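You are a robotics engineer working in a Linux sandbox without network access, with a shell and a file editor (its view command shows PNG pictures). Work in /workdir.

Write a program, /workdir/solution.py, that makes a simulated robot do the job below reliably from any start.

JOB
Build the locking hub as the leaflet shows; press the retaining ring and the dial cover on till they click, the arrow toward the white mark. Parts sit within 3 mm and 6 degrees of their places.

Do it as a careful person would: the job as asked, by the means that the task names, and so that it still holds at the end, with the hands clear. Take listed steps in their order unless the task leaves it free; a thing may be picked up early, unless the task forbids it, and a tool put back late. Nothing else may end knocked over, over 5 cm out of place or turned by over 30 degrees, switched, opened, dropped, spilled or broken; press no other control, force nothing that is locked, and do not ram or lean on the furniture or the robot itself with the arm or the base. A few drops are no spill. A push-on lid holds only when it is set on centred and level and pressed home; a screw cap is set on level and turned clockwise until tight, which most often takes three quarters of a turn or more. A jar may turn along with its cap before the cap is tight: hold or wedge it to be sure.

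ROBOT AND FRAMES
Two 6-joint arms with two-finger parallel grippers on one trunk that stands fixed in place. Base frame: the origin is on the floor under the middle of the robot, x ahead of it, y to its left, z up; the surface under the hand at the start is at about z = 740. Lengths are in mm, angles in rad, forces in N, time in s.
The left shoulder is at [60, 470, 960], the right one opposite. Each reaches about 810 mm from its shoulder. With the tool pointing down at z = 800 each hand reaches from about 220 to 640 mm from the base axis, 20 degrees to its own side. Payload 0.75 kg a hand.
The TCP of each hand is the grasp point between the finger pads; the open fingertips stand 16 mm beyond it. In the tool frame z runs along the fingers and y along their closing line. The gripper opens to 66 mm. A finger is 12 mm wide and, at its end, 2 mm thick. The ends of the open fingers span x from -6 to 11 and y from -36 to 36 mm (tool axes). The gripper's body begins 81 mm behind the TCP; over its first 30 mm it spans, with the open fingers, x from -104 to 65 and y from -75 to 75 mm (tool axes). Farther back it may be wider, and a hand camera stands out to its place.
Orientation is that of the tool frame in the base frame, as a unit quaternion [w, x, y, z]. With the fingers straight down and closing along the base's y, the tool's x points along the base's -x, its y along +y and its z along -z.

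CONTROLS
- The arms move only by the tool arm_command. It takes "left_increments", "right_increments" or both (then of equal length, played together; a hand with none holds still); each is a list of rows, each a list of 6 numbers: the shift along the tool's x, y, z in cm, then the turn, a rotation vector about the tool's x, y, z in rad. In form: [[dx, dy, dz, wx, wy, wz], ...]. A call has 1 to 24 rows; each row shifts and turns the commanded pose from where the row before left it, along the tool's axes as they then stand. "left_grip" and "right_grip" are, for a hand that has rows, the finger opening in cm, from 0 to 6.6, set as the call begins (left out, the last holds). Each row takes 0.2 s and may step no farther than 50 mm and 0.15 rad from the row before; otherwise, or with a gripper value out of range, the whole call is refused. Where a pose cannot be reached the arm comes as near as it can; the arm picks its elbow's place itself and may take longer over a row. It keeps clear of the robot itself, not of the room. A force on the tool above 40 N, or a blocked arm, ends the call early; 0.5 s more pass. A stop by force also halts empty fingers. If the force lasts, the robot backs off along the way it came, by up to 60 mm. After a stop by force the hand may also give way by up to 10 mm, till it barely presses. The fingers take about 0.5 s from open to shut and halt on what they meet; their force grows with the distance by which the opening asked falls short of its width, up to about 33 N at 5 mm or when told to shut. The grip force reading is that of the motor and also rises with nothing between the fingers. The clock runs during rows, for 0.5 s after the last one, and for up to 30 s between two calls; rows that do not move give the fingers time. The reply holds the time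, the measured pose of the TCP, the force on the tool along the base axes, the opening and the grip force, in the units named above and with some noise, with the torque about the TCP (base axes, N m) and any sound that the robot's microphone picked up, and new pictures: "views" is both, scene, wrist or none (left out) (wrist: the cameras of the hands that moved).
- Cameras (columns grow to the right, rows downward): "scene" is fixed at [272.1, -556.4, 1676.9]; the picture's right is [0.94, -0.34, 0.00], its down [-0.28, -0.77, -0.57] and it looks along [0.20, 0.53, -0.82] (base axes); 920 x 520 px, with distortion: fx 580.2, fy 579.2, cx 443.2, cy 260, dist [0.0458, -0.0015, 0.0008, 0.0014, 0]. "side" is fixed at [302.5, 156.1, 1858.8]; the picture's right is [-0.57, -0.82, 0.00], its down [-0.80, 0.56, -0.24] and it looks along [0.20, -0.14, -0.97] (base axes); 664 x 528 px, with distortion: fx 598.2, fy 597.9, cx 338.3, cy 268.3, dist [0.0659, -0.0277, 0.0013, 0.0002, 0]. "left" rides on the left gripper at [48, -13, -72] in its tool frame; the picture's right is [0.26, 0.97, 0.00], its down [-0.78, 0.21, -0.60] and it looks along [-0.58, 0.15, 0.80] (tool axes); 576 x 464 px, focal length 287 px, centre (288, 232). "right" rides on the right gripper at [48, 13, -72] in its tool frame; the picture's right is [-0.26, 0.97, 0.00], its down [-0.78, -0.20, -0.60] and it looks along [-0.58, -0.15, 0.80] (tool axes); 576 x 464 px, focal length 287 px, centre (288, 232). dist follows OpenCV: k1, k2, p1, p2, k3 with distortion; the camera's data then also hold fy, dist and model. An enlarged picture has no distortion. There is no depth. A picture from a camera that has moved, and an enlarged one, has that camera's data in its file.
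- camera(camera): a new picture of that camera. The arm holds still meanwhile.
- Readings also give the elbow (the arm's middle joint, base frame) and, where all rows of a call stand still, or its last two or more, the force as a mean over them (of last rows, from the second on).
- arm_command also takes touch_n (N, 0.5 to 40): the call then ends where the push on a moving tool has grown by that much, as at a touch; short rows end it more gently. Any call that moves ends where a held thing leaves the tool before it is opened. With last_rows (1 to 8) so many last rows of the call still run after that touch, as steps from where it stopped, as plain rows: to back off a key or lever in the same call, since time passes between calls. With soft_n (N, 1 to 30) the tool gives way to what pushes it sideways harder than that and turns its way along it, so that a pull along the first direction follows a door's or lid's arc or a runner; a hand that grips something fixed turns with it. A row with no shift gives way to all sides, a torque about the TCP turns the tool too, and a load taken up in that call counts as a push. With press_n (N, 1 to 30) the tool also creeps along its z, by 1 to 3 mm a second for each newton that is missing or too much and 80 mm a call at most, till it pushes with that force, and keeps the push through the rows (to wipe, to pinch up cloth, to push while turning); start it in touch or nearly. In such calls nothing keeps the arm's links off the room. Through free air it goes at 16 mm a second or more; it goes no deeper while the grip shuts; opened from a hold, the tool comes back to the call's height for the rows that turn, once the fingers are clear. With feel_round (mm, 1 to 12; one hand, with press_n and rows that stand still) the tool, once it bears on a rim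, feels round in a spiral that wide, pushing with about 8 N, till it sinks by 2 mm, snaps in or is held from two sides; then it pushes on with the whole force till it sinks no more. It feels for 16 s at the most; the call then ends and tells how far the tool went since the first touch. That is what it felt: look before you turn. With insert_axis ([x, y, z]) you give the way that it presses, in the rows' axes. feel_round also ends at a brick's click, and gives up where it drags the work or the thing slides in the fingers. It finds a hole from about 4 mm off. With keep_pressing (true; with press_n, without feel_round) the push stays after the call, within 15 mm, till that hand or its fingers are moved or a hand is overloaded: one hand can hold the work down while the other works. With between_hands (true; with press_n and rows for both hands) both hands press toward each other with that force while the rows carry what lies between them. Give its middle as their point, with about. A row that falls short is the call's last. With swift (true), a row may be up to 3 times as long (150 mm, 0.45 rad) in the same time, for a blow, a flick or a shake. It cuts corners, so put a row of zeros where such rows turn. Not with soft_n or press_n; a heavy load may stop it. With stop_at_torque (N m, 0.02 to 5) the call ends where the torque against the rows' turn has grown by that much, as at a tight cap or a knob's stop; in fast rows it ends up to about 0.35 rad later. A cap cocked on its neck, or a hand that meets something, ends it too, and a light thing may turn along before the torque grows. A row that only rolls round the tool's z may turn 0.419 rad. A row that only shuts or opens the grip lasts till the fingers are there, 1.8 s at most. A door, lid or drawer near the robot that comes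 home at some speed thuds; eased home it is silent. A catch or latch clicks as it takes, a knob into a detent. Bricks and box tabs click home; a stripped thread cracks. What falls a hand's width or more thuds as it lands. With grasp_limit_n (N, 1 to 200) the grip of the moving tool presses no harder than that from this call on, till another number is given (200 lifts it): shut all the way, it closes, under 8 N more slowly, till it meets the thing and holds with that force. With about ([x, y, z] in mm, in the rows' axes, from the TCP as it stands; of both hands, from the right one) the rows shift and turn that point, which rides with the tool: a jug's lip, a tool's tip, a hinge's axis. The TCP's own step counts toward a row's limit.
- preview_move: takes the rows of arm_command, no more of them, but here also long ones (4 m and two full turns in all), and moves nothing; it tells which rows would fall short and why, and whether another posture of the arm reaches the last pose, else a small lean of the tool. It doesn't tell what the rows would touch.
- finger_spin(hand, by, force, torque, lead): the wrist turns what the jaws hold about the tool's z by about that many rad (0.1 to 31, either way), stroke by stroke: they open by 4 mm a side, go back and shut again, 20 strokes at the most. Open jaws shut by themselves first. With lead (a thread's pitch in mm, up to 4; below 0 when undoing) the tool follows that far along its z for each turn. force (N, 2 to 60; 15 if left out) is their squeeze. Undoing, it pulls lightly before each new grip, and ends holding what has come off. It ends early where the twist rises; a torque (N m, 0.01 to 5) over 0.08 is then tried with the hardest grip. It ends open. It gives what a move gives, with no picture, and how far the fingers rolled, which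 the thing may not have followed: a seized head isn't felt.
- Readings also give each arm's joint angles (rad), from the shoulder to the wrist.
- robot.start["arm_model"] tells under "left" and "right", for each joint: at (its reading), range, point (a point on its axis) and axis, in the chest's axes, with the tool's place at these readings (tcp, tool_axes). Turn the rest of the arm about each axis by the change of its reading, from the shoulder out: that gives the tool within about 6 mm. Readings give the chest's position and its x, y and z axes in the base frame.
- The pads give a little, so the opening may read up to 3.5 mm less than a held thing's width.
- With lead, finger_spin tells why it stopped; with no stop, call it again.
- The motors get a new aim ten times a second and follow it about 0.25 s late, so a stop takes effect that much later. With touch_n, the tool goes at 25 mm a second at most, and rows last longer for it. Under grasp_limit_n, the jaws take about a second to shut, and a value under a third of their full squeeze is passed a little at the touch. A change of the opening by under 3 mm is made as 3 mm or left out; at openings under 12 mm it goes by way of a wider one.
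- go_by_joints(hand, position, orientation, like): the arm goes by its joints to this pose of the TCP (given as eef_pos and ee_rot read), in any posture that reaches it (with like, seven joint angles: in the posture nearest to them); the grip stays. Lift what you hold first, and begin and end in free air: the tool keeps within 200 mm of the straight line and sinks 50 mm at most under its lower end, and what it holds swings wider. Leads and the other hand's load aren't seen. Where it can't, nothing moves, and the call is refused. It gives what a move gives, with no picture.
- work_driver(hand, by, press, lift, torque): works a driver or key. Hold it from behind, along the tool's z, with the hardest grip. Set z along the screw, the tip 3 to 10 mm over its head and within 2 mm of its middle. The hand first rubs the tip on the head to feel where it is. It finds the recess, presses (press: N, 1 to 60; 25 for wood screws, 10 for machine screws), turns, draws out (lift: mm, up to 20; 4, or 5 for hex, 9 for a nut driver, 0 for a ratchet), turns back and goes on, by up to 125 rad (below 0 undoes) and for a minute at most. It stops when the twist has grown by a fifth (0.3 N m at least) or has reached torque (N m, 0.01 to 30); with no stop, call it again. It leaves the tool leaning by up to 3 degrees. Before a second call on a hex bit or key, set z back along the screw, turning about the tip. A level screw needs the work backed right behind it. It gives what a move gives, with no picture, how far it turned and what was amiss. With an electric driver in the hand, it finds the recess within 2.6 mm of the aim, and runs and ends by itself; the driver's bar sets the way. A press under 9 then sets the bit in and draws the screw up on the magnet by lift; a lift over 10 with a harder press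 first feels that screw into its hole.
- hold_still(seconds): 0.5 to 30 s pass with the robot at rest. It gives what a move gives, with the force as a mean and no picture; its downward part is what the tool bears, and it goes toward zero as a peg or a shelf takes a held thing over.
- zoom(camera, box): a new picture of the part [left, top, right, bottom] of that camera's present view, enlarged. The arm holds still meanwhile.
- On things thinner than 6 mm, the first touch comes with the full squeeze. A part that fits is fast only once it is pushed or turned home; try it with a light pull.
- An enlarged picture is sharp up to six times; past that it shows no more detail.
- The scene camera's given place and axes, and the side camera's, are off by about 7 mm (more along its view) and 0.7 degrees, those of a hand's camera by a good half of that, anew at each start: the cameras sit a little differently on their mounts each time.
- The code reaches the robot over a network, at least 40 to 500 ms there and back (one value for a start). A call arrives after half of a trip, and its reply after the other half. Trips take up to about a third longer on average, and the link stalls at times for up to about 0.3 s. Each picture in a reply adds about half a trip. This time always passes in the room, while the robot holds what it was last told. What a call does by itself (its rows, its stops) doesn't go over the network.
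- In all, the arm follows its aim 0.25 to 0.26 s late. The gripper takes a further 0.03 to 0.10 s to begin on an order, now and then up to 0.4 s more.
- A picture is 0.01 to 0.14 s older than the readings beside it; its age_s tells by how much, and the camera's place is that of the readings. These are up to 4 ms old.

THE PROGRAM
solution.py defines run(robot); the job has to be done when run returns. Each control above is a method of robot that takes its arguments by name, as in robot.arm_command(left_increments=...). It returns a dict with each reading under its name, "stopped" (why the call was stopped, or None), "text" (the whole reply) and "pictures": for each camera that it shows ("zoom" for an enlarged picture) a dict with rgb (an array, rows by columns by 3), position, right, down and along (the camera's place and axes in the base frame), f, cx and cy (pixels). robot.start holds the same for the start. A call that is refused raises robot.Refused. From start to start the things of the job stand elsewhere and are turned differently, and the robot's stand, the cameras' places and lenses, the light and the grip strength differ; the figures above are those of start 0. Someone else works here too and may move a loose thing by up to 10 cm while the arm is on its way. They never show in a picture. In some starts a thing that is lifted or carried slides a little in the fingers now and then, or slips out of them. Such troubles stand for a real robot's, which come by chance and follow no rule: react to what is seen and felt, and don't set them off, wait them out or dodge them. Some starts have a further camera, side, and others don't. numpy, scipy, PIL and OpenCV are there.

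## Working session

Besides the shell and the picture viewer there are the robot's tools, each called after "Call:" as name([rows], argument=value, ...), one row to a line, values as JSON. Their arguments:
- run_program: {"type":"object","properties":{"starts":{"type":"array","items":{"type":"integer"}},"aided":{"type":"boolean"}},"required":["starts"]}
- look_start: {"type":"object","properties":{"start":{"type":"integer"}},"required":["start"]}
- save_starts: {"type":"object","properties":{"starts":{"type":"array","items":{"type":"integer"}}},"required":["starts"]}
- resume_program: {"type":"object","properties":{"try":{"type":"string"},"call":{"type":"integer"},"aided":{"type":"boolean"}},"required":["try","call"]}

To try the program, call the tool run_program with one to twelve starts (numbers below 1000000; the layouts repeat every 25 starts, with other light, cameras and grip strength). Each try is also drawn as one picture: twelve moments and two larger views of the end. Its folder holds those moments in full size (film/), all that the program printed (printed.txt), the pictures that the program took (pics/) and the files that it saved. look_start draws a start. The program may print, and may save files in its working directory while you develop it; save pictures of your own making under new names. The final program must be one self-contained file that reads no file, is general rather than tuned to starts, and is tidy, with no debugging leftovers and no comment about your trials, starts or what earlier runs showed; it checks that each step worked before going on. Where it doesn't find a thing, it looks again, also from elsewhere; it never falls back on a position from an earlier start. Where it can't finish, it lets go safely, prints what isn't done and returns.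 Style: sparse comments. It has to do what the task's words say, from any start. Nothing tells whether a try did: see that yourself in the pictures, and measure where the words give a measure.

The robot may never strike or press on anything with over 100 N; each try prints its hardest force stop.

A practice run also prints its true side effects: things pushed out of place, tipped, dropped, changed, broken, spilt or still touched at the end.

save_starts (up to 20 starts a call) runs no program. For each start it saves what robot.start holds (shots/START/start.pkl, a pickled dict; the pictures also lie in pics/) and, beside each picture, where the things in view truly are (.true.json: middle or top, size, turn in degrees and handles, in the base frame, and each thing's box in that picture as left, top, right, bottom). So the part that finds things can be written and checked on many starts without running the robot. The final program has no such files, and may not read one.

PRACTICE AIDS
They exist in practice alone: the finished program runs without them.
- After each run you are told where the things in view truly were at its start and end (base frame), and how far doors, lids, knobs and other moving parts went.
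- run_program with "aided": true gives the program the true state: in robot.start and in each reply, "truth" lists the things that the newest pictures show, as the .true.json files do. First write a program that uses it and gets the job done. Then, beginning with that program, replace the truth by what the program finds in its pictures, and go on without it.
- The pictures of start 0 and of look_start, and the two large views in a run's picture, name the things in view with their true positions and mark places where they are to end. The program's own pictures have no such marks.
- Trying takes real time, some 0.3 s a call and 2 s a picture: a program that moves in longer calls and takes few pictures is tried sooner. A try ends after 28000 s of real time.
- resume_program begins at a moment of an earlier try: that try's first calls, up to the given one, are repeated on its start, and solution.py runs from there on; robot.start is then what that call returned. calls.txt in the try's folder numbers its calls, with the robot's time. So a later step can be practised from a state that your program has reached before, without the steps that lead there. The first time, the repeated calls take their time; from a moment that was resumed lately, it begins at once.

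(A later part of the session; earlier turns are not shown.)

```bash
cd /workdir/dev; cat src/p0.py src/p1.py src/p3.py
```

```text
"""Builds the locking hub. Lengths are in mm, angles in rad, poses are 4 x 4 matrices in the base frame."""
from functools import lru_cache

import cv2
import numpy as np
from numpy.linalg import inv, norm
from scipy.spatial.transform import Rotation

DEG = np.pi / 180
UP = np.array([0.0, 0.0, 1.0])
TABLE = 740.0


    """A step didn't work and is worth another try."""


class Failed(Exception):
    """The job can't be finished."""


def pose(at=(0, 0, 0), turn=(0, 0, 0)):
    m = np.eye(4)
    m[:3, :3] = cv2.Rodrigues(np.array(turn, float))[0]
    m[:3, 3] = at
    return m


def spin(angle):
    return pose(turn=(0, 0, angle))


def rotvec(m):
    return Rotation.from_matrix(m[:3, :3]).as_rotvec()


def apply(m, points):
    return np.asarray(points, float) @ m[:3, :3].T + m[:3, 3]


def raised(m, height):
    return pose((0, 0, height)) @ m


def heading(m):
    return np.arctan2(m[1, 0] - m[0, 1], m[0, 0] + m[1, 1])


def tilt(m):
    return np.arccos(np.clip(m[2, 2], -1, 1))


def level(m):
    return pose(m[:3, 3], (0, 0, heading(m)))


def pointing(at, toward):
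    """The pose at a place whose x axis points toward another and whose y axis is level."""
    x, y, z = toward - at
    return pose(at, (0, 0, np.arctan2(y, x))) @ pose(turn=(0, -np.arctan2(z, np.hypot(x, y)), 0))


def between(a, b, t):
    m = a @ pose(turn=t * rotvec(inv(a) @ b))
    m[:3, 3] = a[:3, 3] + t * (b[:3, 3] - a[:3, 3])
    return m


class Arm:
    """Kinematics and motion of one arm. Friction makes a joint trail its aim, so the aim is set ahead by that much."""

    AXES = (2, 1, 1, 0, 1, 0)
    STIFFNESS = np.array([80, 115, 150, 60, 60, 20]) * 1000.0
    FLANGE = pose(turn=(0, np.pi / 2, 0))

    def __init__(self, robot, side):
        self.robot, self.side = robot, side
        model = robot.start['arm_model'][side]
        joints = np.array(model['point']) + robot.start['chest position']
        tcp = np.array(model['tcp']) + robot.start['chest position']
        self.shoulder = joints[1]
        self.links = (0, norm(joints[3] - joints[1]), norm(joints[5] - joints[3]), 0, norm(tcp - joints[5]), 0)
        self.clicked = False
        self.read(robot.start)
        self.aim = self.q.copy()

    def forward(self, q):
        """Tool pose, Jacobian and joint places."""
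        m, axes, places = pose(self.shoulder), [], []
        for axis, angle, length in zip(self.AXES, q, self.links):
            axes.append(m[:3, axis])
            places.append(m[:3, 3])
            m = m @ pose(turn=np.eye(3)[axis] * angle) @ pose((length, 0, 0))
        axes, places = np.array(axes), np.array(places)
        return m @ self.FLANGE, np.vstack([np.cross(axes, m[:3, 3] - places).T, axes.T]), places

    def inverse(self, goal):
        """Joint angles for a tool pose; a pose that is too far gives a stretched elbow."""
        _, upper, fore, _, hand, _ = self.links
        d = goal[:3, 3] - hand * goal[:3, 2] - self.shoulder
        bend = np.arccos(np.clip((d @ d - upper ** 2 - fore ** 2) / (2 * upper * fore), -1, 1))
        waist = np.arctan2(d[1], d[0])
        pitch = -np.arctan2(d[2], norm(d[:2])) - np.arctan2(fore * np.sin(bend), upper + fore * np.cos(bend))
        w = inv(spin(waist) @ pose(turn=(0, pitch + bend, 0))) @ goal @ self.FLANGE.T
        return np.array([waist, pitch, bend, np.arctan2(w[1, 0], -w[2, 0]), np.arccos(np.clip(w[0, 0], -1, 1)),
                         np.arctan2(w[0, 1], w[0, 2])])

    def read(self, reply):
        self.reply = reply
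        w, x, y, z = reply[self.side + '_ee_rot']
        self.tool = pose(reply[self.side + '_eef_pos'], Rotation.from_quat([x, y, z, w]).as_rotvec())
        self.q = self.inverse(self.tool)
        self.width = reply[self.side + '_width']
        self.force = np.array(reply[self.side + '_ft_force'])
        sounds = ' '.join(line for line in reply['text'].split('\n') if line.startswith('heard'))
        self.clicked |= 'snap' in sounds or 'click' in sounds

    def lag(self, q, way):
        """How far the aim of each joint lies ahead of it while it moves in the given way."""
        radius = norm(self.forward(q)[2][4, :2] - self.shoulder[:2])
        lifting = 0.005 + 0.000063 * radius
        return way * np.array([0.003, 0.012 if way[1] > 0 else lifting, 0.008, 0.002, 0.006, 0.002])

    def send(self, aims, grip=None, **options):
        rows, m = [], self.forward(self.aim)[0]
        for aim in aims:
            start, goal = m, self.forward(aim)[0]
            step = inv(start) @ goal
            longest = 48 if aim[2] > 0.62 and aim[4] > 0.5 else 12  # with a straight joint, speed reads as force
            count = int(max(norm(step[:3, 3]) / longest, norm(rotvec(step)) / 0.14)) + 1
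            for i in range(1, count + 1):
                n = between(start, goal, i / count)
                step, m = inv(m) @ n, n
                rows.append(np.r_[step[:3, 3] / 10, rotvec(step)].tolist())
        if grip is not None:
            options[self.side + '_grip'] = float(np.clip(grip, 0, 66)) / 10
        self.aim = np.array(aims[-1])
        for i in range(0, len(rows), 24):
            self.read(self.robot.arm_command(**{self.side + '_increments': rows[i:i + 24]}, **options))
            if self.reply['stopped']:
                self.aim = self.q
                break

    def follow(self, path, **options):
        """Runs through joint positions in free air; where the joints end tells where their aim lies."""
        last, way, run, aims = self.q, np.zeros(6), np.zeros(6), []
        for q in path:
            step = q - last
            now = np.where(abs(step) > 0.001, np.sign(step), way)
            run = run * (now == way) + abs(step)
            aims.append(q + np.where(now != 0, self.lag(q, now), self.aim - self.q))
            last, way = q, now
        self.send(aims, **options)
        if not self.reply['stopped']:
            lead = np.clip(self.aim - self.q, self.lag(last, -np.ones(6)), self.lag(last, np.ones(6)))
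            self.aim = self.q + np.where(run > 0.02, self.lag(last, way), lead)

    def straight(self, start, goal, step=25):
        count = int(max(norm(goal[:3, 3] - start[:3, 3]), 250 * norm(rotvec(inv(start) @ goal))) / step) + 1
        return [self.inverse(between(start, goal, i / count)) for i in range(1, count + 1)]

    def line(self, *goals, step=25, **options):
        self.follow([q for a, b in zip((self.tool,) + goals, goals) for q in self.straight(a, b, step)], **options)

    def within_reach(self, goal, slack=5):
        """The pose, drawn back toward the shoulder if it lies too far."""
        d = goal[:3, 3] - self.links[4] * goal[:3, 2] - self.shoulder
        most = np.sqrt(max((self.links[1] + self.links[2] - slack) ** 2 - d[2] ** 2, 1))
        return pose((*(d[:2] * min(0, most / norm(d[:2]) - 1)), 0)) @ goal

    def steer(self, aside, down):
        """A small step down and aside. The hand swings about the wrist, whose joints have the least friction."""
        hand = self.links[4] * self.tool[:3, 2]
        turn = np.cross(UP, (*aside, 0)) / hand[2]
        step = np.linalg.solve(self.forward(self.q)[1], np.r_[aside, np.cross(turn, hand)[2] - down, turn])
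        aim = self.aim + step / max(1, abs(step).max() / 0.2)
        aim[1] = max(aim[1], self.q[1] + 0.004)
        self.send([(self.aim + aim) / 2, aim])

    def press(self, force):
        """Sets the aim ahead so that the tool pushes straight down with about this force."""
        missing = np.array([0, 0, force]) - self.mean_force()
        self.send([self.aim - self.forward(self.q)[1][:3].T @ (missing * (0.25, 0.25, 0.8)) / self.STIFFNESS] * 4)

    def mean_force(self):
        return np.array(self.reply.get(self.side + '_mean force', self.force))

    def grip(self, width, **options):
        self.send([self.aim], grip=width, **options)

    def facing(self, at, lean, swing=0.0):
        """Tool pose at a place, leaning away from the shoulder, with the camera on the near side."""
        d = np.subtract(at, self.shoulder)
        return pose(at, (0, 0, np.arctan2(d[1], d[0]) + swing)) @ pose(turn=(0, np.pi - lean, 0))


FINGER_EDGES = Shape([np.vstack([stroke(finger(side, 66, 0)[k], finger(side, 66, 27)[k], 16) for k in (0, 3)]
                                + [stroke(finger(side, 66, 0)[0], finger(side, 66, 0)[2], 12)]) for side in (-1, 1)],
                     [(0, 0, 0, 0, -99, -99)])
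BODY = [(x, y, z) for x in np.linspace(-104, 65, 7) for y in np.linspace(-75, 75, 7) for z in (-81, -111)]
BODY += [(56, y, -66) for y in (-24, 0, 24)]
RAIL = [(x, y, z) for x in (-22, 0, 22) for y in range(-75, 76, 10) for z in (-81, -108)]
CAMERA = (56, 14, -81) + 12 * np.vstack([np.eye(3), -np.eye(3)])
FINGERTIP = np.array(finger(-1, 66, 0)[3])


@lru_cache(None)
def gripper_points(width):
    """Points on the gripper's body and, close together, on its fingers."""
    points = list(BODY)
    for side in (-1, 1):
        for depth in (0, 5, 10, 16, 23, 31, 40, 50, 60, 70):
            corners = np.array(finger(side, width, depth))
            for u in np.linspace(0, 1, 2 + depth // 20):
                inner, outer = corners[:2] + u * (corners[2:] - corners[:2])
                points += list(np.linspace(inner, outer, 2 + depth // 30))
    return np.array(points)


class Hand(Arm):
    """An arm with its camera. The hand is turned from its read pose by the sag, which is learnt from level things."""

    def __init__(self, robot, side):
        super().__init__(robot, side)
        self.sag = np.eye(4)
        self.lens = View(robot.start['pictures'][side], inv(self.tool))
        self.table = table_colour(robot.start['pictures'][side])
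        self.mount = None
        self.held = None

    @property
    def at(self):
        return self.turned(self.tool, self.sag)

    def bearing(self, m):
        """The upright frame at a pose whose x points away from the shoulder."""
        d = m[:3, 3] - self.shoulder
        return pose(m[:3, 3], (0, 0, np.arctan2(d[1], d[0])))

    def turned(self, m, turn):
        frame = self.bearing(m)
        return frame @ turn @ inv(frame) @ m

    def correction(self):
        return self.at @ pose((0, 0, 0) if self.mount is None else self.mount) @ inv(self.tool)

    def picture(self):
        return self.robot.camera(camera=self.side)['pictures'][self.side]

    def look(self, points=None):
        """A new view from the hand's camera, enlarged to the given points."""
        if self.mount is None and self.width > 65:
            self.calibrate()
        if points is None:
            picture = self.picture()
        else:
            box = self.lens.box(apply(inv(self.correction() @ self.tool), points))
            picture = self.robot.zoom(camera=self.side, box=box)['pictures']['zoom']
        view = View(picture, self.correction(), self.table)
        view.mask_fingers(self.at, self.width)
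        return view

    def overlooks(self, place):
        """Whether the camera looks steeply enough onto a top face to measure it."""
        x, y, z = apply(inv(place) @ self.at, self.lens.eye)
        return z > 0.28 * np.hypot(x, y)

    def calibrate(self):
        """Finds where the camera sits on its mount from the outline of both open fingers."""
        view = View(self.picture(), inv(self.tool))
        view.image = np.dstack([3 * np.clip(view.image.max(2), 25, 75)] * 3)
        shifts = [view.camera[:3, :3] @ (u, v, depth) for u, v in [(0, 0), *around(6, 4)] for depth in (-10, 0, 10)]
        fits = [view.refine(FINGER_EDGES, pose(shift), (5, 5, 5, 0, 0, 0), (8, 6, 4, 3, 2, 1, 0.7, 0.7))
                for shift in shifts]
        best = max(fits, key=lambda m: view.score(FINGER_EDGES, m))
        if view.score(FINGER_EDGES, best) > 0.7:
            self.mount = -best[:3, 3]

    def level_by(self, place, view):
        """Takes a thing that was seen as truly level, corrects the sag, and returns its corrected place."""
        centre = pose(self.at[:3, 3])
        turn = centre @ pose(turn=np.cross(place[:3, 2], UP)) @ inv(centre)
        self.sag = inv(self.bearing(centre)) @ turn @ self.bearing(centre) @ self.sag
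        view.camera = turn @ view.camera
        return turn @ place

    def send(self, aims, **options):
        super().send(aims, **options)
        part, grip = self.held or (None, None)
        if part and self.width < max(part.span(inv(grip)) - 6, 1):
            self.release(part.span(inv(grip)) + 4)
            part.place = None
            raise Again(f'the {part.name} is not in the fingers')

    def release(self, opening):
        (part, grip), self.held = self.held, None
        part.place = part.let_go = self.at @ grip
        self.grip(opening)

    def aimed(self, goal):
        return self.turned(goal, self.sag.T)

    def move(self, *goals, **options):
        self.line(*[self.within_reach(self.aimed(goal)) for goal in goals], **options)

    def offset(self, goal):
        return self.aimed(goal)[:3, 3] - self.tool[:3, 3]

    def descend(self, goal, gate=None, within=0.9, firm=6.0):
        """Steers down onto a goal, passing a gate height over it only when in line; false if something stopped it."""
        behind = 0
        for _ in range(50):
            error = self.offset(goal)
            height, off = -error[2], norm(error[:2])
            if height < (0.4 if gate else 1.5):
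                return True
            down = np.clip(0.8 * height, 1.2, 3)
            if gate and off > within and gate - 0.5 < height < gate + 4:
                down, within = 0, within + 0.1
            self.steer(0.6 * error[:2] * (off > 0.4), down)
            sunk = height + self.offset(goal)[2]
            behind = max(0, behind + down - sunk - 0.2)
            if self.reply['stopped'] or behind > 1 and sunk < 1.2 and self.force[2] > firm:
                break
        return False

    def trailing(self, start, target):
        """The pose that takes one fingertip to a target by waist and wrist alone, the wrist going ahead."""
        wrist, tip = apply(start, [(0, 0, -self.links[4]), FINGERTIP])
        arm, reach = (norm((at - self.shoulder)[:2]) for at in (wrist, target))
        cosine = (arm ** 2 + reach ** 2 + (target - wrist)[2] ** 2 - norm(tip - wrist) ** 2) / (2 * arm * reach)
        ahead = self.shoulder + apply(spin(-np.arccos(min(cosine, 1))), target - self.shoulder) * arm / reach
        return pointing(np.r_[ahead[:2], wrist[2]], target) @ inv(pointing(wrist, tip)) @ start

    def rise(self, height):
        top = raised(self.at, height)
        self.move(raised(self.at, min(12, height / 2)), top, step=10)
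        for _ in range(3):
            if self.offset(top)[2] > 12 and not self.reply['stopped']:
                self.move(top, step=10)
```

```bash
cd /workdir/dev; cat src/p4.py; cat dbg.py; cat res.sh brief.sh; grep -n "TIP" -A0 ../runs/077_start614/log.txt
```

```text
LEANS = np.array([-44, -37, -29, -20, -10, 0, 8, 14, 19, 24, 29, 34, 39]) * DEG
FAR_LEANS = np.r_[LEANS, np.array([43, 47, 51, 55, 59, 63, 67]) * DEG]
ANY_WAY = np.arange(0, 360, 15) * DEG
ACROSS_RAILS = np.array([-10, 0, 10, 170, 180, 190]) * DEG
STAND = 175.0


class Part:
    """A part, how it is gripped, and the heights of its top face over the hub's rim as it goes in."""

    def __init__(self, name, shape, width, depth, entry, release, seat, ways=ANY_WAY, turns=ANY_WAY, handle=0.0,
                 length=None, push=None, clicks=False):
        self.name, self.shape = name, shape
        self.width, self.length, self.depth, self.handle = width, length, depth, handle
        self.entry, self.release, self.seat, self.push, self.clicks = entry, release, seat, push, clicks
        self.ways, self.turns = ways, turns
        self.place, self.let_go, self.missed, self.doubted = None, None, [], []
        inner, outer = shape.tubes[0, 2:4]
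        self.wall = outer - inner + 30 / max(inner, 1)
        # A grasp is centred or straddles the wall; the clutch ring is too wide for the first kind.
        self.offsets = [] if width is None else [0]
        if inner > 0:
            self.offsets += [-(inner + outer) / 2, (inner + outer) / 2]

    def straddles(self, grasp):
        return abs(grasp[:3, 3] @ grasp[:3, 1]) > 9

    def span(self, grasp):
        if self.straddles(grasp):
            return self.wall
        return self.length if self.length and abs(grasp[0, 1]) > 0.7 else self.width

    def opening(self, grasp):
        return min(66, self.span(grasp) + (14 if self.straddles(grasp) else 18))

    def grasp(self, way, lean, offset=0.0):
        """The hand's pose in the part's frame."""
        hand = pose(turn=(0, np.pi - lean, 0))
        face = apply(hand, [(x, 0, 16 - t) for t in np.arange(0, 20, 0.25)
                            for x in np.linspace(-1.45 - 0.326 * t, 8.1 + 0.2 * t, 20)])
        lowest, depth = face[:, 2].min(), min(self.depth, 6) if offset else self.depth
        middle = face[face[:, 2] < lowest + depth, 0].mean()
        return spin(way) @ pose((-middle, offset, self.handle - depth - lowest)) @ hand


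def sixths(phase):
    return (np.arange(0, 360, 60) + phase) * DEG


def make_parts():
    return [
        Part('thrust washer', WASHER, 54, 4.0, entry=7.5, release=-3, seat=-30),
        Part('drive gear', GEAR, 51, 11, entry=29.5, release=5, seat=-3, ways=ANY_WAY[1::2], turns=sixths(30), push=36),
        Part('retaining ring', RING, 40, 4.4, entry=8.5, release=4.7, seat=2, push=31, clicks=True),
        Part('return spring', RETURN_SPRING, 63, 6.5, entry=14, release=3, seat=-20.5),
        Part('clutch ring', CLUTCH, None, 6, entry=12, release=8.5, seat=-6.5, ways=sixths(0), turns=sixths(30),
             push=58),
        Part('cam cup', CUP, 24, 8, entry=16, release=10, seat=9, handle=10),
        Part('dial spring', DIAL_SPRING, 30, 7, entry=31, release=22, seat=20.3, push=26),
        Part('dial cover', COVER, 13, 10.5, entry=43, release=29.5, seat=27.3, ways=ANY_WAY[::6], turns=(0,), handle=18,
             length=54, push=0, clicks=True),
    ]


def clearance(points, posts):
    """The least distance from points to upright posts (x, y, radius, top)."""
    low, high = points.min(0) - 25, points.max(0) + 25
    outside = norm(posts[:, :2] - np.clip(posts[:, :2], low[:2], high[:2]), axis=1)
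    near = posts[(posts[:, 3] > low[2]) & (outside < posts[:, 2])]
    beside = np.hypot(points[:, :1] - near[:, 0], points[:, 1:2] - near[:, 1]) - near[:, 2]
    above = points[:, 2:] - near[:, 3]
    return np.where(np.minimum(beside, above) > 0, np.hypot(beside, above), np.maximum(beside, above)).min(initial=99)


def strain(hand, goal, sag=None):
    """A cost for the arm's posture at a pose and a little above it."""
    goal = hand.aimed(goal) if sag is None else hand.turned(goal, sag.T)
    _, shoulder, _, forearm, pitch, roll = hand.inverse(goal)
    bend = hand.inverse(raised(goal, 20))[2]
    if shoulder > -0.165 or bend < 0.25 or not 0.1 < pitch < 2.1 or abs(forearm) > 2.3 or abs(roll) > 2.75:
        return 100
    lean = np.pi - tilt(goal)
    grazing = np.clip(lean - 0.5, 0, 0.25) * (goal[2, 0] < 0)
    near_limits = np.maximum([(shoulder + 0.27) / 0.025, (0.75 - bend) / 0.16, (0.45 - pitch) / 0.12], 0)
    return (np.r_[near_limits, grazing / 0.1, forearm, roll / 1.5, lean / 0.45] ** 2).sum()


class Planner:
    """Chooses grasps and paths among the things on the table."""

    def __init__(self, hands, parts):
        self.hands, self.parts = hands, parts
        self.hub, self.hub_sag = None, np.eye(4)
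        self.board = np.zeros((0, 4))

    def others(self, part):
        return [other for other in self.parts if other is not part and other.place is not None]

    def posts(self, without=None):
        """What stands on the table, as upright posts."""
        if self.hub is None:
            return np.array([(500, 0, 900, TABLE + 110)])
        x, y, z = self.hub[:3, 3]
        inside = without is not None and without.place is not None and norm((without.place - self.hub)[:2, 3]) < 40
        posts = [(x, y, 13 if inside else 50, z + 4), (x, y, 97, z - 55)]
        posts += [(x + u, y + v, 6, z) for u, v in around(44, 24)]
        posts += [(*apply(self.hub, (u, v, 0))[:2], 7, z - 23) for u, v in STUDS]
        posts += [(*apply(self.hub, (u, v, 0))[:2], 22, z - 76) for u in (-86, -60, 60, 86) for v in (-86, -60, 60, 86)]
        for part in self.others(without):
            posts += [(*apply(part.place, (u, v, 0))[:2], r, part.place[2, 3] + top + r * np.sin(tilt(part.place)))
                      for u, v, _, r, _, top in part.shape.tubes]
        return np.vstack([posts, self.board])

    def cost(self, hand, goal, width, posts):
        cost = strain(hand, goal)
        if cost < 100:
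            points = apply(goal, gripper_points(width))
            cost += (max(0, 9 - clearance(points, posts)) / 2.5) ** 2
            cost += (max(0, TABLE + 12 - points[:len(BODY), 2].min()) / 3) ** 2
            cost += (max(0, STAND - points[:, 0].min()) / 8) ** 2
        return cost

    def picks(self, hand, part, place, posts, leans, offsets):
        """The grasps of a part that a hand can take, with their costs."""
        found = []
        for base in (part.grasp(0, lean, offset) for lean in leans for offset in offsets):
            for way in part.ways:
                grasp = spin(way) @ base
                closing = (place @ grasp)[:3, 1]
                cost = self.cost(hand, place @ grasp, part.opening(grasp), posts) + (closing[2] / 0.15) ** 2
                spare = part.straddles(grasp) and part.width is not None
                cost += 18 * spare + 2 * (part.span(grasp) == part.length)
                if place is part.place:
                    cost += sum(4 * (abs(closing @ missed) > 0.95) + 8 * (not spare) for missed in part.missed)
                if cost < 100:
                    found.append((cost, grasp))
        return sorted(found, key=lambda pick: pick[0])

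    def best_turn(self, part, grasp):
        """The cost and the turn of the easiest way to set a grasped part in."""
        over = raised(self.hub, part.entry)
        return min((strain(self.hands['right'], over @ spin(turn) @ grasp, self.hub_sag), turn) for turn in part.turns)

    def direct(self, part, place, posts):
        """The cost and the grasp of the best way to take a part from a place straight into the hub."""
        best = 200.0, None
        for cost, grasp in self.picks(self.hands['right'], part, place, posts, LEANS, part.offsets[:1]):
            if cost < best[0]:
                best = min(best, (cost + self.best_turn(part, grasp)[0], grasp), key=lambda way: way[0])
        return best

    def free_spots(self, part, posts):
        """Places on the table with room for a part: some that suit both hands, and some that suit the right one."""
        spots = []
        for x in range(300, 640, 20):
            for y in range(-480, 200, 20):
                room = (np.hypot(posts[:, 0] - x, posts[:, 1] - y) - posts[:, 2]).min() - part.shape.radius
                left, right = (norm(hand.shoulder[:2] - (x, y)) for hand in self.hands.values())
                if room > 15:
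                    cost = max(0, 60 - room) / 10 + abs(right - 530) / 25 + max(0, 380 - x) / 50
                    spots.append((cost, max(0, left - 560) / 25, x, y))
        chosen = []
        for key in (lambda spot: spot[0] + spot[1], lambda spot: spot[0]):
            count = len(chosen) + 5
            for spot in sorted(spots, key=key):
                if len(chosen) < count and all(norm(np.subtract(spot[2:], other)) > 45 for other in chosen):
                    chosen.append(spot[2:])
        return chosen

    def plan(self, part):
        """The hand and grasp to take a part with, and a place to set it down at first if it can't go in from there."""
        posts = self.posts(part)
        cost, grasp = self.direct(part, part.place, posts)
        best = cost, self.hands['right'], grasp, None
        if cost < 9:
            return best[1:]
        if cost >= 100:
            best = 300, self.hands['left' if part.place[1, 3] > 0 else 'right'], None, None
        picks = [(cost, hand, grasp) for hand in self.hands.values()
                 for cost, grasp in self.picks(hand, part, part.place, posts, FAR_LEANS, part.offsets)[:8]]
        period = np.diff(part.turns)[0] if len(part.turns) > 1 else 2 * np.pi
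        for x, y in self.free_spots(part, posts):
            for turn in np.arange(0, period - 0.01, 15 * DEG):
                spot = pose((x, y, TABLE + part.shape.height), (0, 0, turn))
                onward = 3 + norm((spot - part.place)[:2, 3]) / 150 + self.direct(part, spot, posts)[0]
                for cost, hand, grasp in picks:
                    for again in part.turns:
                        if onward + cost < best[0]:
                            put = self.cost(hand, spot @ spin(again) @ grasp, part.opening(grasp), posts)
                            if max(onward, put) < 100 and onward + cost + put < best[0]:
                                best = onward + cost + put, hand, grasp, spot @ spin(again)
        return best[1:]

    def hook(self, part):
        """For a part behind the hub: a pose with one fingertip in its hole, and the shifts that take it past."""
        hand, posts, best = self.hands['right'], self.posts(part), (-5, None)
        points = np.vstack([RAIL, CAMERA, gripper_points(66)[len(BODY):]])
        x, y, z = (self.hub[0, 3] + 112 + part.shape.radius, self.hub[1, 3] - 70, TABLE + part.shape.height) - part.place[:3, 3]
        shifts = np.vstack([np.linspace((0, 0, 0), (x, -25, z), 6), np.linspace((x, -25, z), (x, y, z), 16)[1:]])
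        for swing in np.arange(0, 41, 5) * DEG:
            near = spin(heading(inv(part.place) @ hand.bearing(part.place)) + swing)
            edge = apply(part.place @ near, (3 - part.shape.tubes[0, 2], 0, -2))
            for lean in np.arange(34, 60, 2) * DEG:
                for roll in np.arange(30, 81, 10) * DEG:
                    start = hand.facing(edge, lean, swing) @ spin(roll) @ pose(-FINGERTIP)
                    if strain(hand, start) < 100:
                        room = min(clearance(apply(hand.trailing(start, edge + shift), points), posts)
                                   for shift in shifts)
                        best = max(best, (room, inv(part.place) @ start), key=lambda way: way[0])
        return best[1], shifts

    def travel(self, hand, *goals):
        """Takes a hand over everything to the first goal and straight on through the others."""
        points = gripper_points(round(hand.width))
        part, grip = hand.held or (None, None)
        if part:
            points = np.vstack([points, part.shape.hull(grip)])
        posts = np.vstack([self.posts(part), (*hand.shoulder[:2], 2000, TABLE)])
        goals = [hand.within_reach(hand.aimed(goal)) for goal in goals]
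        for height in np.arange(min(hand.tool[2, 3], goals[0][2, 3]), 1060, 15):
            start, end = (hand.within_reach(raised(m, max(0, height - m[2, 3])), 15) for m in (hand.tool, goals[0]))
            a, b = hand.inverse(start), hand.inverse(end)
            count = int(max(abs(b - a)[:3].max() / 0.06, abs(b - a).sum() / 0.14)) + 1
            across = [a + (b - a) * i / count for i in range(count + 1)]
            if min(clearance(apply(hand.forward(q)[0], points), posts) for q in across) > 18:
                break
        path = hand.straight(hand.tool, start) + across[1:]
        hand.follow(path + [q for m, n in zip([end] + goals, goals) for q in hand.straight(m, n, 20)])
        if hand.reply['stopped']:
            raise Again('the arm was stopped on its way')


import pickle,functools,time,os,traceback
np.set_printoptions(precision=2,suppress=True,linewidth=170)
_VIS=[];_S={'n':0,'job':None,'calls':0}
_NAMES={id(v):k for k,v in list(globals().items()) if isinstance(v,Shape)}
def _log(*a):
    with open('log.txt','a') as f: print(*a,file=f)
_loc=View.locate
def _locate(self,shape,guess,reach,spread,others=(),**k):
    t=time.time();s,m=_loc(self,shape,guess,reach,spread,others,**k)
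    if not hasattr(self,'png'): self.png=cv2.imencode('.jpg',self.image.astype(np.uint8),[1,98,cv2.IMWRITE_JPEG_SAMPLING_FACTOR,cv2.IMWRITE_JPEG_SAMPLING_FACTOR_444])[1]
    d={a:b for a,b in self.__dict__.items() if a not in('image','clear','cache')};d['clear']=np.packbits(self.clear)
    with open('vis.pkl','ab') as f: pickle.dump(dict(view=d,shape=_NAMES[id(shape)],guess=guess,reach=reach,spread=spread,others=[(_NAMES[id(a)],b) for a,b in others],k=k,score=s,place=m,call=_S['calls']),f)
    if 'mute' in _S: _S['mute'].append('%.2f'%s);_S['n']+=1;return s,m
    _log('   v%d %s r%g %.2f'%(_S['n'],_NAMES[id(shape)],reach,s),m[:3,3].round(1),'d',(m-guess)[:3,3].round(1),'tilt',(m[:2,2]/DEG).round(1),'yaw %.1f %.1fs'%(heading(m)/DEG,time.time()-t));_S['n']+=1
    return s,m
View.locate=_locate
def _wrap(cls,name,post=None):
    f=getattr(cls,name)
    def g(self,*a,**k):
        if post is None: _log('%d'%_S['calls'],name,*[getattr(x,'name',getattr(x,'side','')) for x in a])
        c=_S['calls'];r=f(self,*a,**k)
        if post: _log('  %d'%_S['calls'],name,'(%d)'%(_S['calls']-c),post(self,r,*a))
        return r
    setattr(cls,name,g)
def _pose(m): return '%s tilt %s yaw %.1f'%(m[:3,3].round(1),(m[:2,2]/DEG).round(1),heading(m)/DEG)
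_wrap(Job,'see_seat',lambda s,r,p:'None' if r is None else _pose(r))
_print=print
def print(*a,**k):
    _print(*a,**k)
    if not k: _log(_S['calls'],'PRINT',*a)
for _n in ('pick','put_down','insert','push','recover','survey','fit','find','withdraw'):
    if hasattr(Job,_n): _wrap(Job,_n)
def _surv(s,r,*a):
    if s.hub is None: return 'no hub'
    T=s.robot.truth;return 'hub %s board %d '%(s.hub[:3,3].round(),len(s.board))+' '.join('%s %s'%(p.name.split()[0],None if p.place is None else (p.place[:2,3]-(T[p.name]['centre'][:2] if p.name in T else 0)).round()) for p in s.parts)
_wrap(Job,'survey',_surv)
_spot=Scout.spot
def _sp(s,*a):
    _S['mute']=[];r=_spot(s,*a);m=_S.pop('mute');_S.setdefault('sp',[]).append('%s %s'%(_NAMES[id(a[0])],'/'.join(m)))
    return r
Scout.spot=_sp
_rum=Scout.rummage
def _ru(s,*a):
    _S['mute']=[];r=_rum(s,*a);m=_S.pop('mute');_log('  %d rummage'%_S['calls'],_S['n'],a[2],sorted(m)[-4:],None if r is None else _pose(r))
    return r
Scout.rummage=_ru
_mb=Scout.map_board
def _mbb(s,v): _mb(s,v);_log('  spot',_S['n'],*_S.pop('sp',[]))
Scout.map_board=_mbb
def _watch(s,r):
    p=s.right.held[0];t=s.robot.truth.get(p.name)
    if t:
        m=s.hub@r;sh=p.shape;c=apply(m,(0,0,(sh.tubes[:,5].max()-sh.height)/2));ray=c-apply(s.right.at,(48,13,-72))
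        with open('bias.txt','a') as f: print(p.name.replace(' ','_'),*(c-s.hub[:3,3]).round(2),*t['centre'],*ray.round(1),file=f)
    return _pose(r)
_wrap(Job,'watch',_watch)
_wrap(Planner,'plan',lambda s,r,p:'None' if r[1] is None else '%s lean %.0f q %s spot %s'%(r[0].side+' wall'*int(p.straddles(r[1])),np.arccos(-r[1][2,2])/DEG,r[0].inverse(r[0].aimed(p.place@r[1])),None if r[2] is None else r[2][:2,3]))
_wrap(Hand,'calibrate',lambda s,r,*a:s.mount)
_TR=[]
_de=Hand.descend;_st=Arm.steer
def _descend(s,g,*a,**k):
    _S['g']=g;_TR[:]=['%.1f,%.1f,%.0f'%tuple(-s.offset(g))];_S['quiet']=1;r=_de(s,g,*a,**k);_S['quiet']=0
    _log('  %d descend'%_S['calls'],r,' '.join(_TR));s.robot.flush();return r
def _steer(s,*a):
    _st(s,*a);_TR.append('%.1f,%.1f,%.0f'%tuple(-s.offset(_S['g']))+('(F%.0f)'%s.force[2] if s.force[2]>4.5 else ''))
Hand.descend=_descend;Arm.steer=_steer
_wrap(Arm,'press',lambda s,r,f:'%s F %s at %s %s'%(f,s.mean_force(),s.tool[:3,3],s.reply['stopped']))
_wrap(Arm,'grip',lambda s,r,w:'%.0f -> %.1f'%(w,s.width))
class _Robot:
    def __init__(s,r): s.r=r;s.start=r.start;s.Refused=r.Refused;s.now={};s.truth={t['name']:t for t in _things(r.start)}
    def flush(s):
        for t in s.now.values():
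            o=s.truth.get(t['name']);k=lambda t:(t.get('centre',t.get('middle')),t.get('yaw'),t.get('tilt'))
            if o and k(o)!=k(t): _log('      T',t['name'],*k(t))
            s.truth[t['name']]=t
    def __getattr__(s,n):
        def f(**k):
            _S['calls']+=1;r=getattr(s.r,n)(**k)
            for l in r['text'].split('\n'):
                if any(w in l for w in('sound','click','thud','heard','stopped in','fell short','left the','short')): _log('  %d !!'%_S['calls'],l[:230])
            s.now.update({t['name']:t for t in _things(r)})
            if not _S.get('quiet'): s.flush()
            return r
        return f
def _things(r):
    t=r.get('truth') or []
    return t.get('things',[]) if isinstance(t,dict) else t
def _save(job):
    r=job.right.reply if job.right.reply['time_s']>=job.hands['left'].reply['time_s'] else job.hands['left'].reply
    J={k:v for k,v in job.__dict__.items() if k not in('robot','right','hands','parts','done','survey')}
    d=dict(v2=1,J=J,done=len(job.done),calls=_S['calls'],parts=[(p.place,p.ways is ACROSS_RAILS) for p in job.parts],start=job.robot.start,
           hands={s:{k:v for k,v in h.__dict__.items() if k in('aim','sag','mount')} for s,h in job.hands.items()})
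    pickle.dump(d,open('state_%d.pkl'%_S['calls'],'wb'))
_fit=Job.fit
def _fit2(s,p):
    if p is s.parts[len(s.done)]: _save(s)
    return _fit(s,p)
Job.fit=_fit2
_init=Scout.__init__
def _init2(s,robot):
    d=_S.get('state')
    if d is None: return _init(s,robot)
    now=robot.start;robot.start=d['start'];_init(s,robot);s.__dict__.update(d['J']);s.done=s.parts[:d['done']];_S['calls']=d['calls']
    for p,(m,r) in zip(s.parts,d['parts']):
        p.place=m
        if r: p.ways=ACROSS_RAILS
    for k,h in s.hands.items():
        h.read(now);h.__dict__.update(d['hands'][k])
        if _CFG.get('lost'): h.aim=h.q.copy()
        if not d.get('v2'): F=pose(turn=(0,np.pi-0.3,0));h.sag=F@h.sag@F.T;s.hub_sag=F@s.hub_sag@F.T if k=='right' else s.hub_sag
    if _CFG.get('lost'): p=s.parts[d['done']];p.place=None;p.let_go=s.right.at
    sv=s.survey
    def once(*a): s.survey=sv
    s.survey=once
Scout.__init__=_init2
import json
_CFG=json.load(open('/workdir/dev/cfg.json'))
_run=run
def run(robot):
    if _CFG.get('noside'): robot.start['pictures'].pop('side',None)
    if _CFG.get('exec'): exec(open('/workdir/dev/'+_CFG['exec']).read(),globals())
    if robot.start['time_s']>0: _S['state']=pickle.load(open(open('/workdir/dev/resume.txt').read().strip(),'rb'))
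    try: _run(_Robot(robot))
    except Exception: _log(traceback.format_exc());print(traceback.format_exc()[-400:])
_wrap(Planner,'hook',lambda s,r,p:'None' if r[0] is None else 'q %s lean %.0f end %s'%(s.right.inverse(s.right.aimed(p.place@r[0])),np.arccos(-(p.place@r[0])[2,2])/DEG,r[1][-1]))
#!/bin/bash
# res.sh RUNPREFIX CALL
ls /workdir/runs/$1*/state_$2.pkl > /workdir/dev/resume.txt && cat /workdir/dev/resume.txt && cd /workdir/dev && ./mk.sh dbg.py
#!/bin/bash
# brief.sh RUNPREFIX [fromline]: main lines of a log
for d in /workdir/runs/$1*; do echo "== $d"; grep -E '^[0-9]+ |plan|!!|watch|see_seat|press|descend False|survey|Error|Failed|Again' $d/log.txt | sed -E 's/descend False.* ([^ ]+ [^ ]+ [^ ]+)$/descend False .. \1/' | cut -c1-${W:-150}; done
88:TIP [-5.03 -8.19 -0.34] q [ 0.39 -0.16  0.38  0.8   0.76  0.02] want [ 0.39 -0.16  0.38  0.8   0.76  0.02] F [-8.4 -4.4  7.1]
--
91:TIP [-5.1  -9.63 -3.  ] q [ 0.39 -0.16  0.38  0.76  0.72  0.08] want [ 0.39 -0.16  0.38  0.74  0.73  0.09] F [-12.   -3.7   6.5]
--
94:TIP [ -3.87 -12.79  -0.21] q [ 0.39 -0.15  0.37  0.69  0.71  0.18] want [ 0.38 -0.16  0.38  0.68  0.71  0.18] F [-1.5  1.8  5.9]
--
97:TIP [ -0.41 -13.77   0.5 ] q [ 0.37 -0.15  0.36  0.66  0.73  0.2 ] want [ 0.37 -0.16  0.38  0.67  0.72  0.18] F [ 4.3  2.5 -1.1]
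--
100:TIP [  0.64 -13.7    0.25] q [ 0.34 -0.16  0.38  0.73  0.77  0.08] want [ 0.34 -0.16  0.38  0.72  0.78  0.08] F [12.3  6.5 -0.8]
--
104:TIP [  0.77 -11.38  -1.42] q [ 0.31 -0.16  0.38  0.76  0.82  0.01] want [ 0.31 -0.16  0.38  0.76  0.82  0.01] F [-3.   2.4  6. ]
--
107:TIP [  1.99 -12.82  -1.86] q [ 0.29 -0.16  0.39  0.8   0.86 -0.06] want [ 0.28 -0.16  0.38  0.78  0.87 -0.05] F [6.6 4.7 7.8]
--
111:TIP [  2.3  -13.08  -2.13] q [ 0.26 -0.16  0.39  0.81  0.91 -0.11] want [ 0.26 -0.16  0.38  0.8   0.91 -0.1 ] F [-1.2  4.2  9.4]
--
114:TIP [  1.55 -14.51  -1.99] q [ 0.23 -0.16  0.38  0.81  0.95 -0.14] want [ 0.23 -0.16  0.38  0.82  0.95 -0.15] F [5.8 4.5 8.8]
--
118:TIP [  1.21 -13.71  -1.37] q [ 0.21 -0.17  0.4   0.84  0.97 -0.2 ] want [ 0.21 -0.16  0.38  0.83  0.98 -0.19] F [ 3.6  6.2 11.9]
```

```bash
cd /workdir/dev; sed -n 70,160p ../runs/077_start614/log.txt | cut -c1-220
```

```text
   v39 STUDDED_HUB r12 0.84 [ 561.1 -154.5  829.7] d [ 0.2 -0.1 -0. ] tilt [-0.1 -0. ] yaw 178.0 0.1s
  91 watch (1) [-0.1 -0.1 -3.3] tilt [-1.7  2.6] yaw -135.4
      T thrust washer [560.0, -150.0, 797.0] -178.0 0
  92 grip (1) 58 -> 57.4
  95 grip (1) 66 -> 66.0
   v40 STUDDED_HUB r12 0.80 [ 561.2 -154.4  829.6] d [ 0.1  0.  -0.1] tilt [ 0.  -0.2] yaw 178.3 0.2s
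   v41 WASHER r8 0.79 [ 562.5 -154.4  798.8] d [ 1.3  0.3 -0.7] tilt [-1.  -0.6] yaw 178.3 0.0s
  96 see_seat (3) [-1.3 -0.3 -0.7] tilt [1.  0.7] yaw -0.0
96 fit drive gear
  96 plan (0) None
   v42 GEAR r50 0.71 [ 684.  -108.3  773.6] d [ 0.4 -1.5  4.6] tilt [12.6 -0.2] yaw -11.0 0.5s
  98 plan (0) None
  98 hook (0) q [ 0.4  -0.17  0.41  0.8   0.76 -0.  ] lean 48 end [  14.77 -116.31   -7.64]
   v43 GEAR r45 0.74 [ 690.9 -111.8  779. ] d [ 6.9 -3.4  5.3] tilt [12.  -0.3] yaw -12.1 0.1s
  104 descend True -0.3,1.4,10 1.8,0.2,7 1.7,0.2,5 -0.8,-1.7,-3
   v44 GEAR r7 0.66 [ 691.1 -111.6  778.4] d [ 0.2  0.2 -0.5] tilt [11.9 -0.4] yaw -12.3 0.1s
  115 descend False -1.0,-1.8,9 -0.4,-1.4,9 0.7,0.5,8 -0.5,1.0,6 -0.4,0.7,6 1.2,-1.0,4 0.7,-0.4,2 0.7,-0.4,2(F6) 0.6,-0.4,2(F5) 0.7,-0.4,2(F5) 0.8,-0.5,2(F7)
   v45 GEAR r7 0.54 [ 691.2 -111.9  779. ] d [ 0.1 -0.3  0.6] tilt [11.9 -0.4] yaw -12.1 0.1s
TIP [-5.03 -8.19 -0.34] q [ 0.39 -0.16  0.38  0.8   0.76  0.02] want [ 0.39 -0.16  0.38  0.8   0.76  0.02] F [-8.4 -4.4  7.1]
      T drive gear [687.0, -107.0, 759.0] 169.0 14
   v46 GEAR r21 0.61 [ 697.6 -118.6  778.4] d [0.1 1.4 2.7] tilt [  8.8 -10.7] yaw -13.6 0.4s
TIP [-5.1  -9.63 -3.  ] q [ 0.39 -0.16  0.38  0.76  0.72  0.08] want [ 0.39 -0.16  0.38  0.74  0.73  0.09] F [-12.   -3.7   6.5]
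      T drive gear [694.0, -115.0, 753.0] 167.0 0
   v47 GEAR r21 0.73 [ 701.8 -125.   772.5] d [-1.2  3.2 -2.8] tilt [-0.5  0. ] yaw -14.7 0.3s
TIP [ -3.87 -12.79  -0.21] q [ 0.39 -0.15  0.37  0.69  0.71  0.18] want [ 0.38 -0.16  0.38  0.68  0.71  0.18] F [-1.5  1.8  5.9]
      T drive gear [693.0, -126.0, 753.0] 169.0 0
   v48 GEAR r21 0.77 [ 700.4 -135.8  772.4] d [-3.5  1.  -0.7] tilt [-0. -0.] yaw -13.1 0.1s
TIP [ -0.41 -13.77   0.5 ] q [ 0.37 -0.15  0.36  0.66  0.73  0.2 ] want [ 0.37 -0.16  0.38  0.67  0.72  0.18] F [ 4.3  2.5 -1.1]
      T drive gear [693.0, -139.0, 753.0] 170.0 0
   v49 GEAR r21 0.74 [ 700.6 -148.8  773.4] d [-1.  -0.1  0.2] tilt [-0.1 -0. ] yaw -11.6 0.1s
TIP [  0.64 -13.7    0.25] q [ 0.34 -0.16  0.38  0.73  0.77  0.08] want [ 0.34 -0.16  0.38  0.72  0.78  0.08] F [12.3  6.5 -0.8]
      T drive gear [692.0, -152.0, 753.0] 168.0 0
      T drive gear [692.0, -153.0, 753.0] 168.0 0
   v50 GEAR r21 0.74 [ 699.4 -162.   774. ] d [-0.1 -2.3  1.7] tilt [-0.1 -0.1] yaw -13.8 0.1s
TIP [  0.77 -11.38  -1.42] q [ 0.31 -0.16  0.38  0.76  0.82  0.01] want [ 0.31 -0.16  0.38  0.76  0.82  0.01] F [-3.   2.4  6. ]
      T drive gear [691.0, -163.0, 753.0] 168.0 0
   v51 GEAR r21 0.72 [ 698.1 -171.3  774.3] d [-1.2  1.4  0.4] tilt [-0.1 -0. ] yaw -14.0 0.1s
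TIP [  1.99 -12.82  -1.86] q [ 0.29 -0.16  0.39  0.8   0.86 -0.06] want [ 0.28 -0.16  0.38  0.78  0.87 -0.05] F [6.6 4.7 7.8]
      T drive gear [691.0, -176.0, 753.0] 167.0 0
      T drive gear [691.0, -177.0, 753.0] 167.0 0
   v52 GEAR r21 0.72 [ 698.  -185.4  774.7] d [-0.3  0.2  0.3] tilt [-0.1 -0.1] yaw -14.7 0.1s
TIP [  2.3  -13.08  -2.13] q [ 0.26 -0.16  0.39  0.81  0.91 -0.11] want [ 0.26 -0.16  0.38  0.8   0.91 -0.1 ] F [-1.2  4.2  9.4]
      T drive gear [691.0, -189.0, 753.0] 165.0 0
   v53 GEAR r21 0.73 [ 698.3 -198.1  775. ] d [ 0.8  1.4 -0.2] tilt [0.  0.1] yaw -17.1 0.1s
TIP [  1.55 -14.51  -1.99] q [ 0.23 -0.16  0.38  0.81  0.95 -0.14] want [ 0.23 -0.16  0.38  0.82  0.95 -0.15] F [5.8 4.5 8.8]
      T drive gear [691.0, -198.0, 753.0] 164.0 0
      T drive gear [691.0, -199.0, 753.0] 163.0 0
   v54 GEAR r21 0.73 [ 698.  -207.8  775.2] d [ 0.3 -0.8 -0.6] tilt [-0.1 -0.2] yaw -18.5 0.1s
TIP [  1.21 -13.71  -1.37] q [ 0.21 -0.17  0.4   0.84  0.97 -0.2 ] want [ 0.21 -0.16  0.38  0.83  0.98 -0.19] F [ 3.6  6.2 11.9]
  135 !! right hand out of reach, approached as far as the arm can: row 1 (row 1: joint 2 at its end (1 is at the shoulder); short by 9.0 mm and 0.017 rad)
      T drive gear [691.0, -200.0, 753.0] 163.0 0
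   v55 GEAR r21 0.72 [ 698.  -208.   775.1] d [0.2 1.4 0.1] tilt [0.  0.1] yaw -18.7 0.1s
      T drive gear [691.0, -213.0, 753.0] 147.0 0
138 PRINT Trying again: the drive gear lay behind the hub.
138 recover
  139 plan (0) right lean 44 q [ 0.23 -0.23  0.63  0.89  0.74  1.86] spot None
   v56 GEAR r50 0.75 [ 690.8 -219.7  766.8] d [ -7.1 -11.8  -8.3] tilt [0.9 0.3] yaw -34.4 0.1s
   v57 DIAL_SPRING r20 0.86 [ 688.9 -294.7  752. ] d [ 1.5 -2.2 -3. ] tilt [0.3 0.2] yaw 0.0 0.0s
  142 plan (0) right lean 29 q [ 0.3  -0.23  0.53  0.35  0.83  2.57] spot None
  145 grip (1) 66 -> 66.0
   v58 GEAR r45 0.90 [ 694.8 -219.   769.8] d [2.5 0.2 2.4] tilt [0. 0.] yaw -34.6 0.1s
146 pick right drive gear 
  150 descend True 0.8,0.2,11 2.3,1.2,7 2.6,0.8,6 0.1,-0.1,-0
   v59 GEAR r7 0.90 [ 694.9 -219.2  770. ] d [ 0.1 -0.2  0.2] tilt [0. 0.] yaw -34.7 0.1s
  159 descend True 0.0,0.0,18 -0.9,-0.2,13 -0.8,-0.3,11 -1.2,-0.7,6 -0.7,0.4,3 0.5,0.4,2 1.9,0.2,1 1.9,-0.1,1(F6) 2.3,-0.8,0(F5)
   v60 GEAR r4 0.90 [ 695.2 -219.6  770. ] d [ 0.3 -0.5  0. ] tilt [0. 0.] yaw -34.7 0.1s
  161 grip (1) 0 -> 50.2
      T drive gear [689.0, -213.0, 776.0] 147.0 1
   v61 GEAR r4 0.91 [ 693.5 -220.1  792.6] d [ 1.6 -0.7  1.6] tilt [-0.2 -1.1] yaw -34.8 0.1s
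163 insert drive gear
      T drive gear [652.0, -197.0, 892.0] -145.0 32
      T drive gear [593.0, -160.0, 893.0] 12.0 31
      T drive gear [565.0, -146.0, 883.0] 90.0 8
   v62 GEAR r4 0.88 [ 563.1 -154.4  891.5] d [ 1.  -0.4 -3. ] tilt [-7.7  1.7] yaw -92.0 0.1s
   v63 STUDDED_HUB r12 0.90 [ 559.1 -158.7  823.9] d [-2.1 -4.1 -5.6] tilt [0.8 0.2] yaw 178.1 0.1s
  167 watch (1) [-2.9 -4.2 67.6] tilt [ 8.5 -1.2] yaw 89.9
      T drive gear [561.0, -153.0, 860.0] 90.0 0
  171 descend True 0.4,-0.8,10 -0.2,-0.6,6 -0.3,-1.0,4 0.3,-0.3,1
      T drive gear [560.0, -153.0, 851.0] 90.0 1
   v64 GEAR r4 0.84 [ 560.5 -158.7  862.3] d [0.2 0.1 0.6] tilt [0.6 0.1] yaw -92.3 0.1s
   v65 STUDDED_HUB r12 0.91 [ 560.  -156.   825.7] d [-0.1  2.4  1.8] tilt [-0.1 -0.1] yaw 178.2 0.1s
  172 watch (1) [-0.6  2.6 36.6] tilt [-0.7 -0.3] yaw 89.5
  185 descend True 0.7,-2.5,32 2.5,0.5,32 0.6,0.6,26 0.2,0.1,26 0.4,0.3,23 0.6,-0.4,21 0.1,-0.3,18 0.1,-0.6,15 0.3,-0.7,12 0.2,-0.6,9 0.4,-0.6,6 0.5,-0.5,3 0.4,-0.6,1 0.6,-0.7,-0
      T drive gear [560.0, -150.0, 819.0] 90.0 2
   v66 GEAR r4 0.89 [ 560.4 -156.5  830.6] d [-0.   0.3  0.5] tilt [ 0.9 -0.9] yaw -92.1 0.1s
   v67 STUDDED_HUB r12 0.90 [ 560.1 -156.3  826.5] d [ 0.1 -0.2  0.8] tilt [0. 0.] yaw 177.9 0.1s
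  186 watch (1) [-0.3  0.2  4.1] tilt [-0.9  0.8] yaw 89.9
      T drive gear [560.0, -150.0, 812.0] 90.0 0
  187 grip (1) 56 -> 56.4
  190 grip (1) 66 -> 66.0
   v68 STUDDED_HUB r12 0.79 [ 562.  -154.4  829.9] d [2.  1.8 3.5] tilt [-0.6 -0.1] yaw 178.3 0.1s
```

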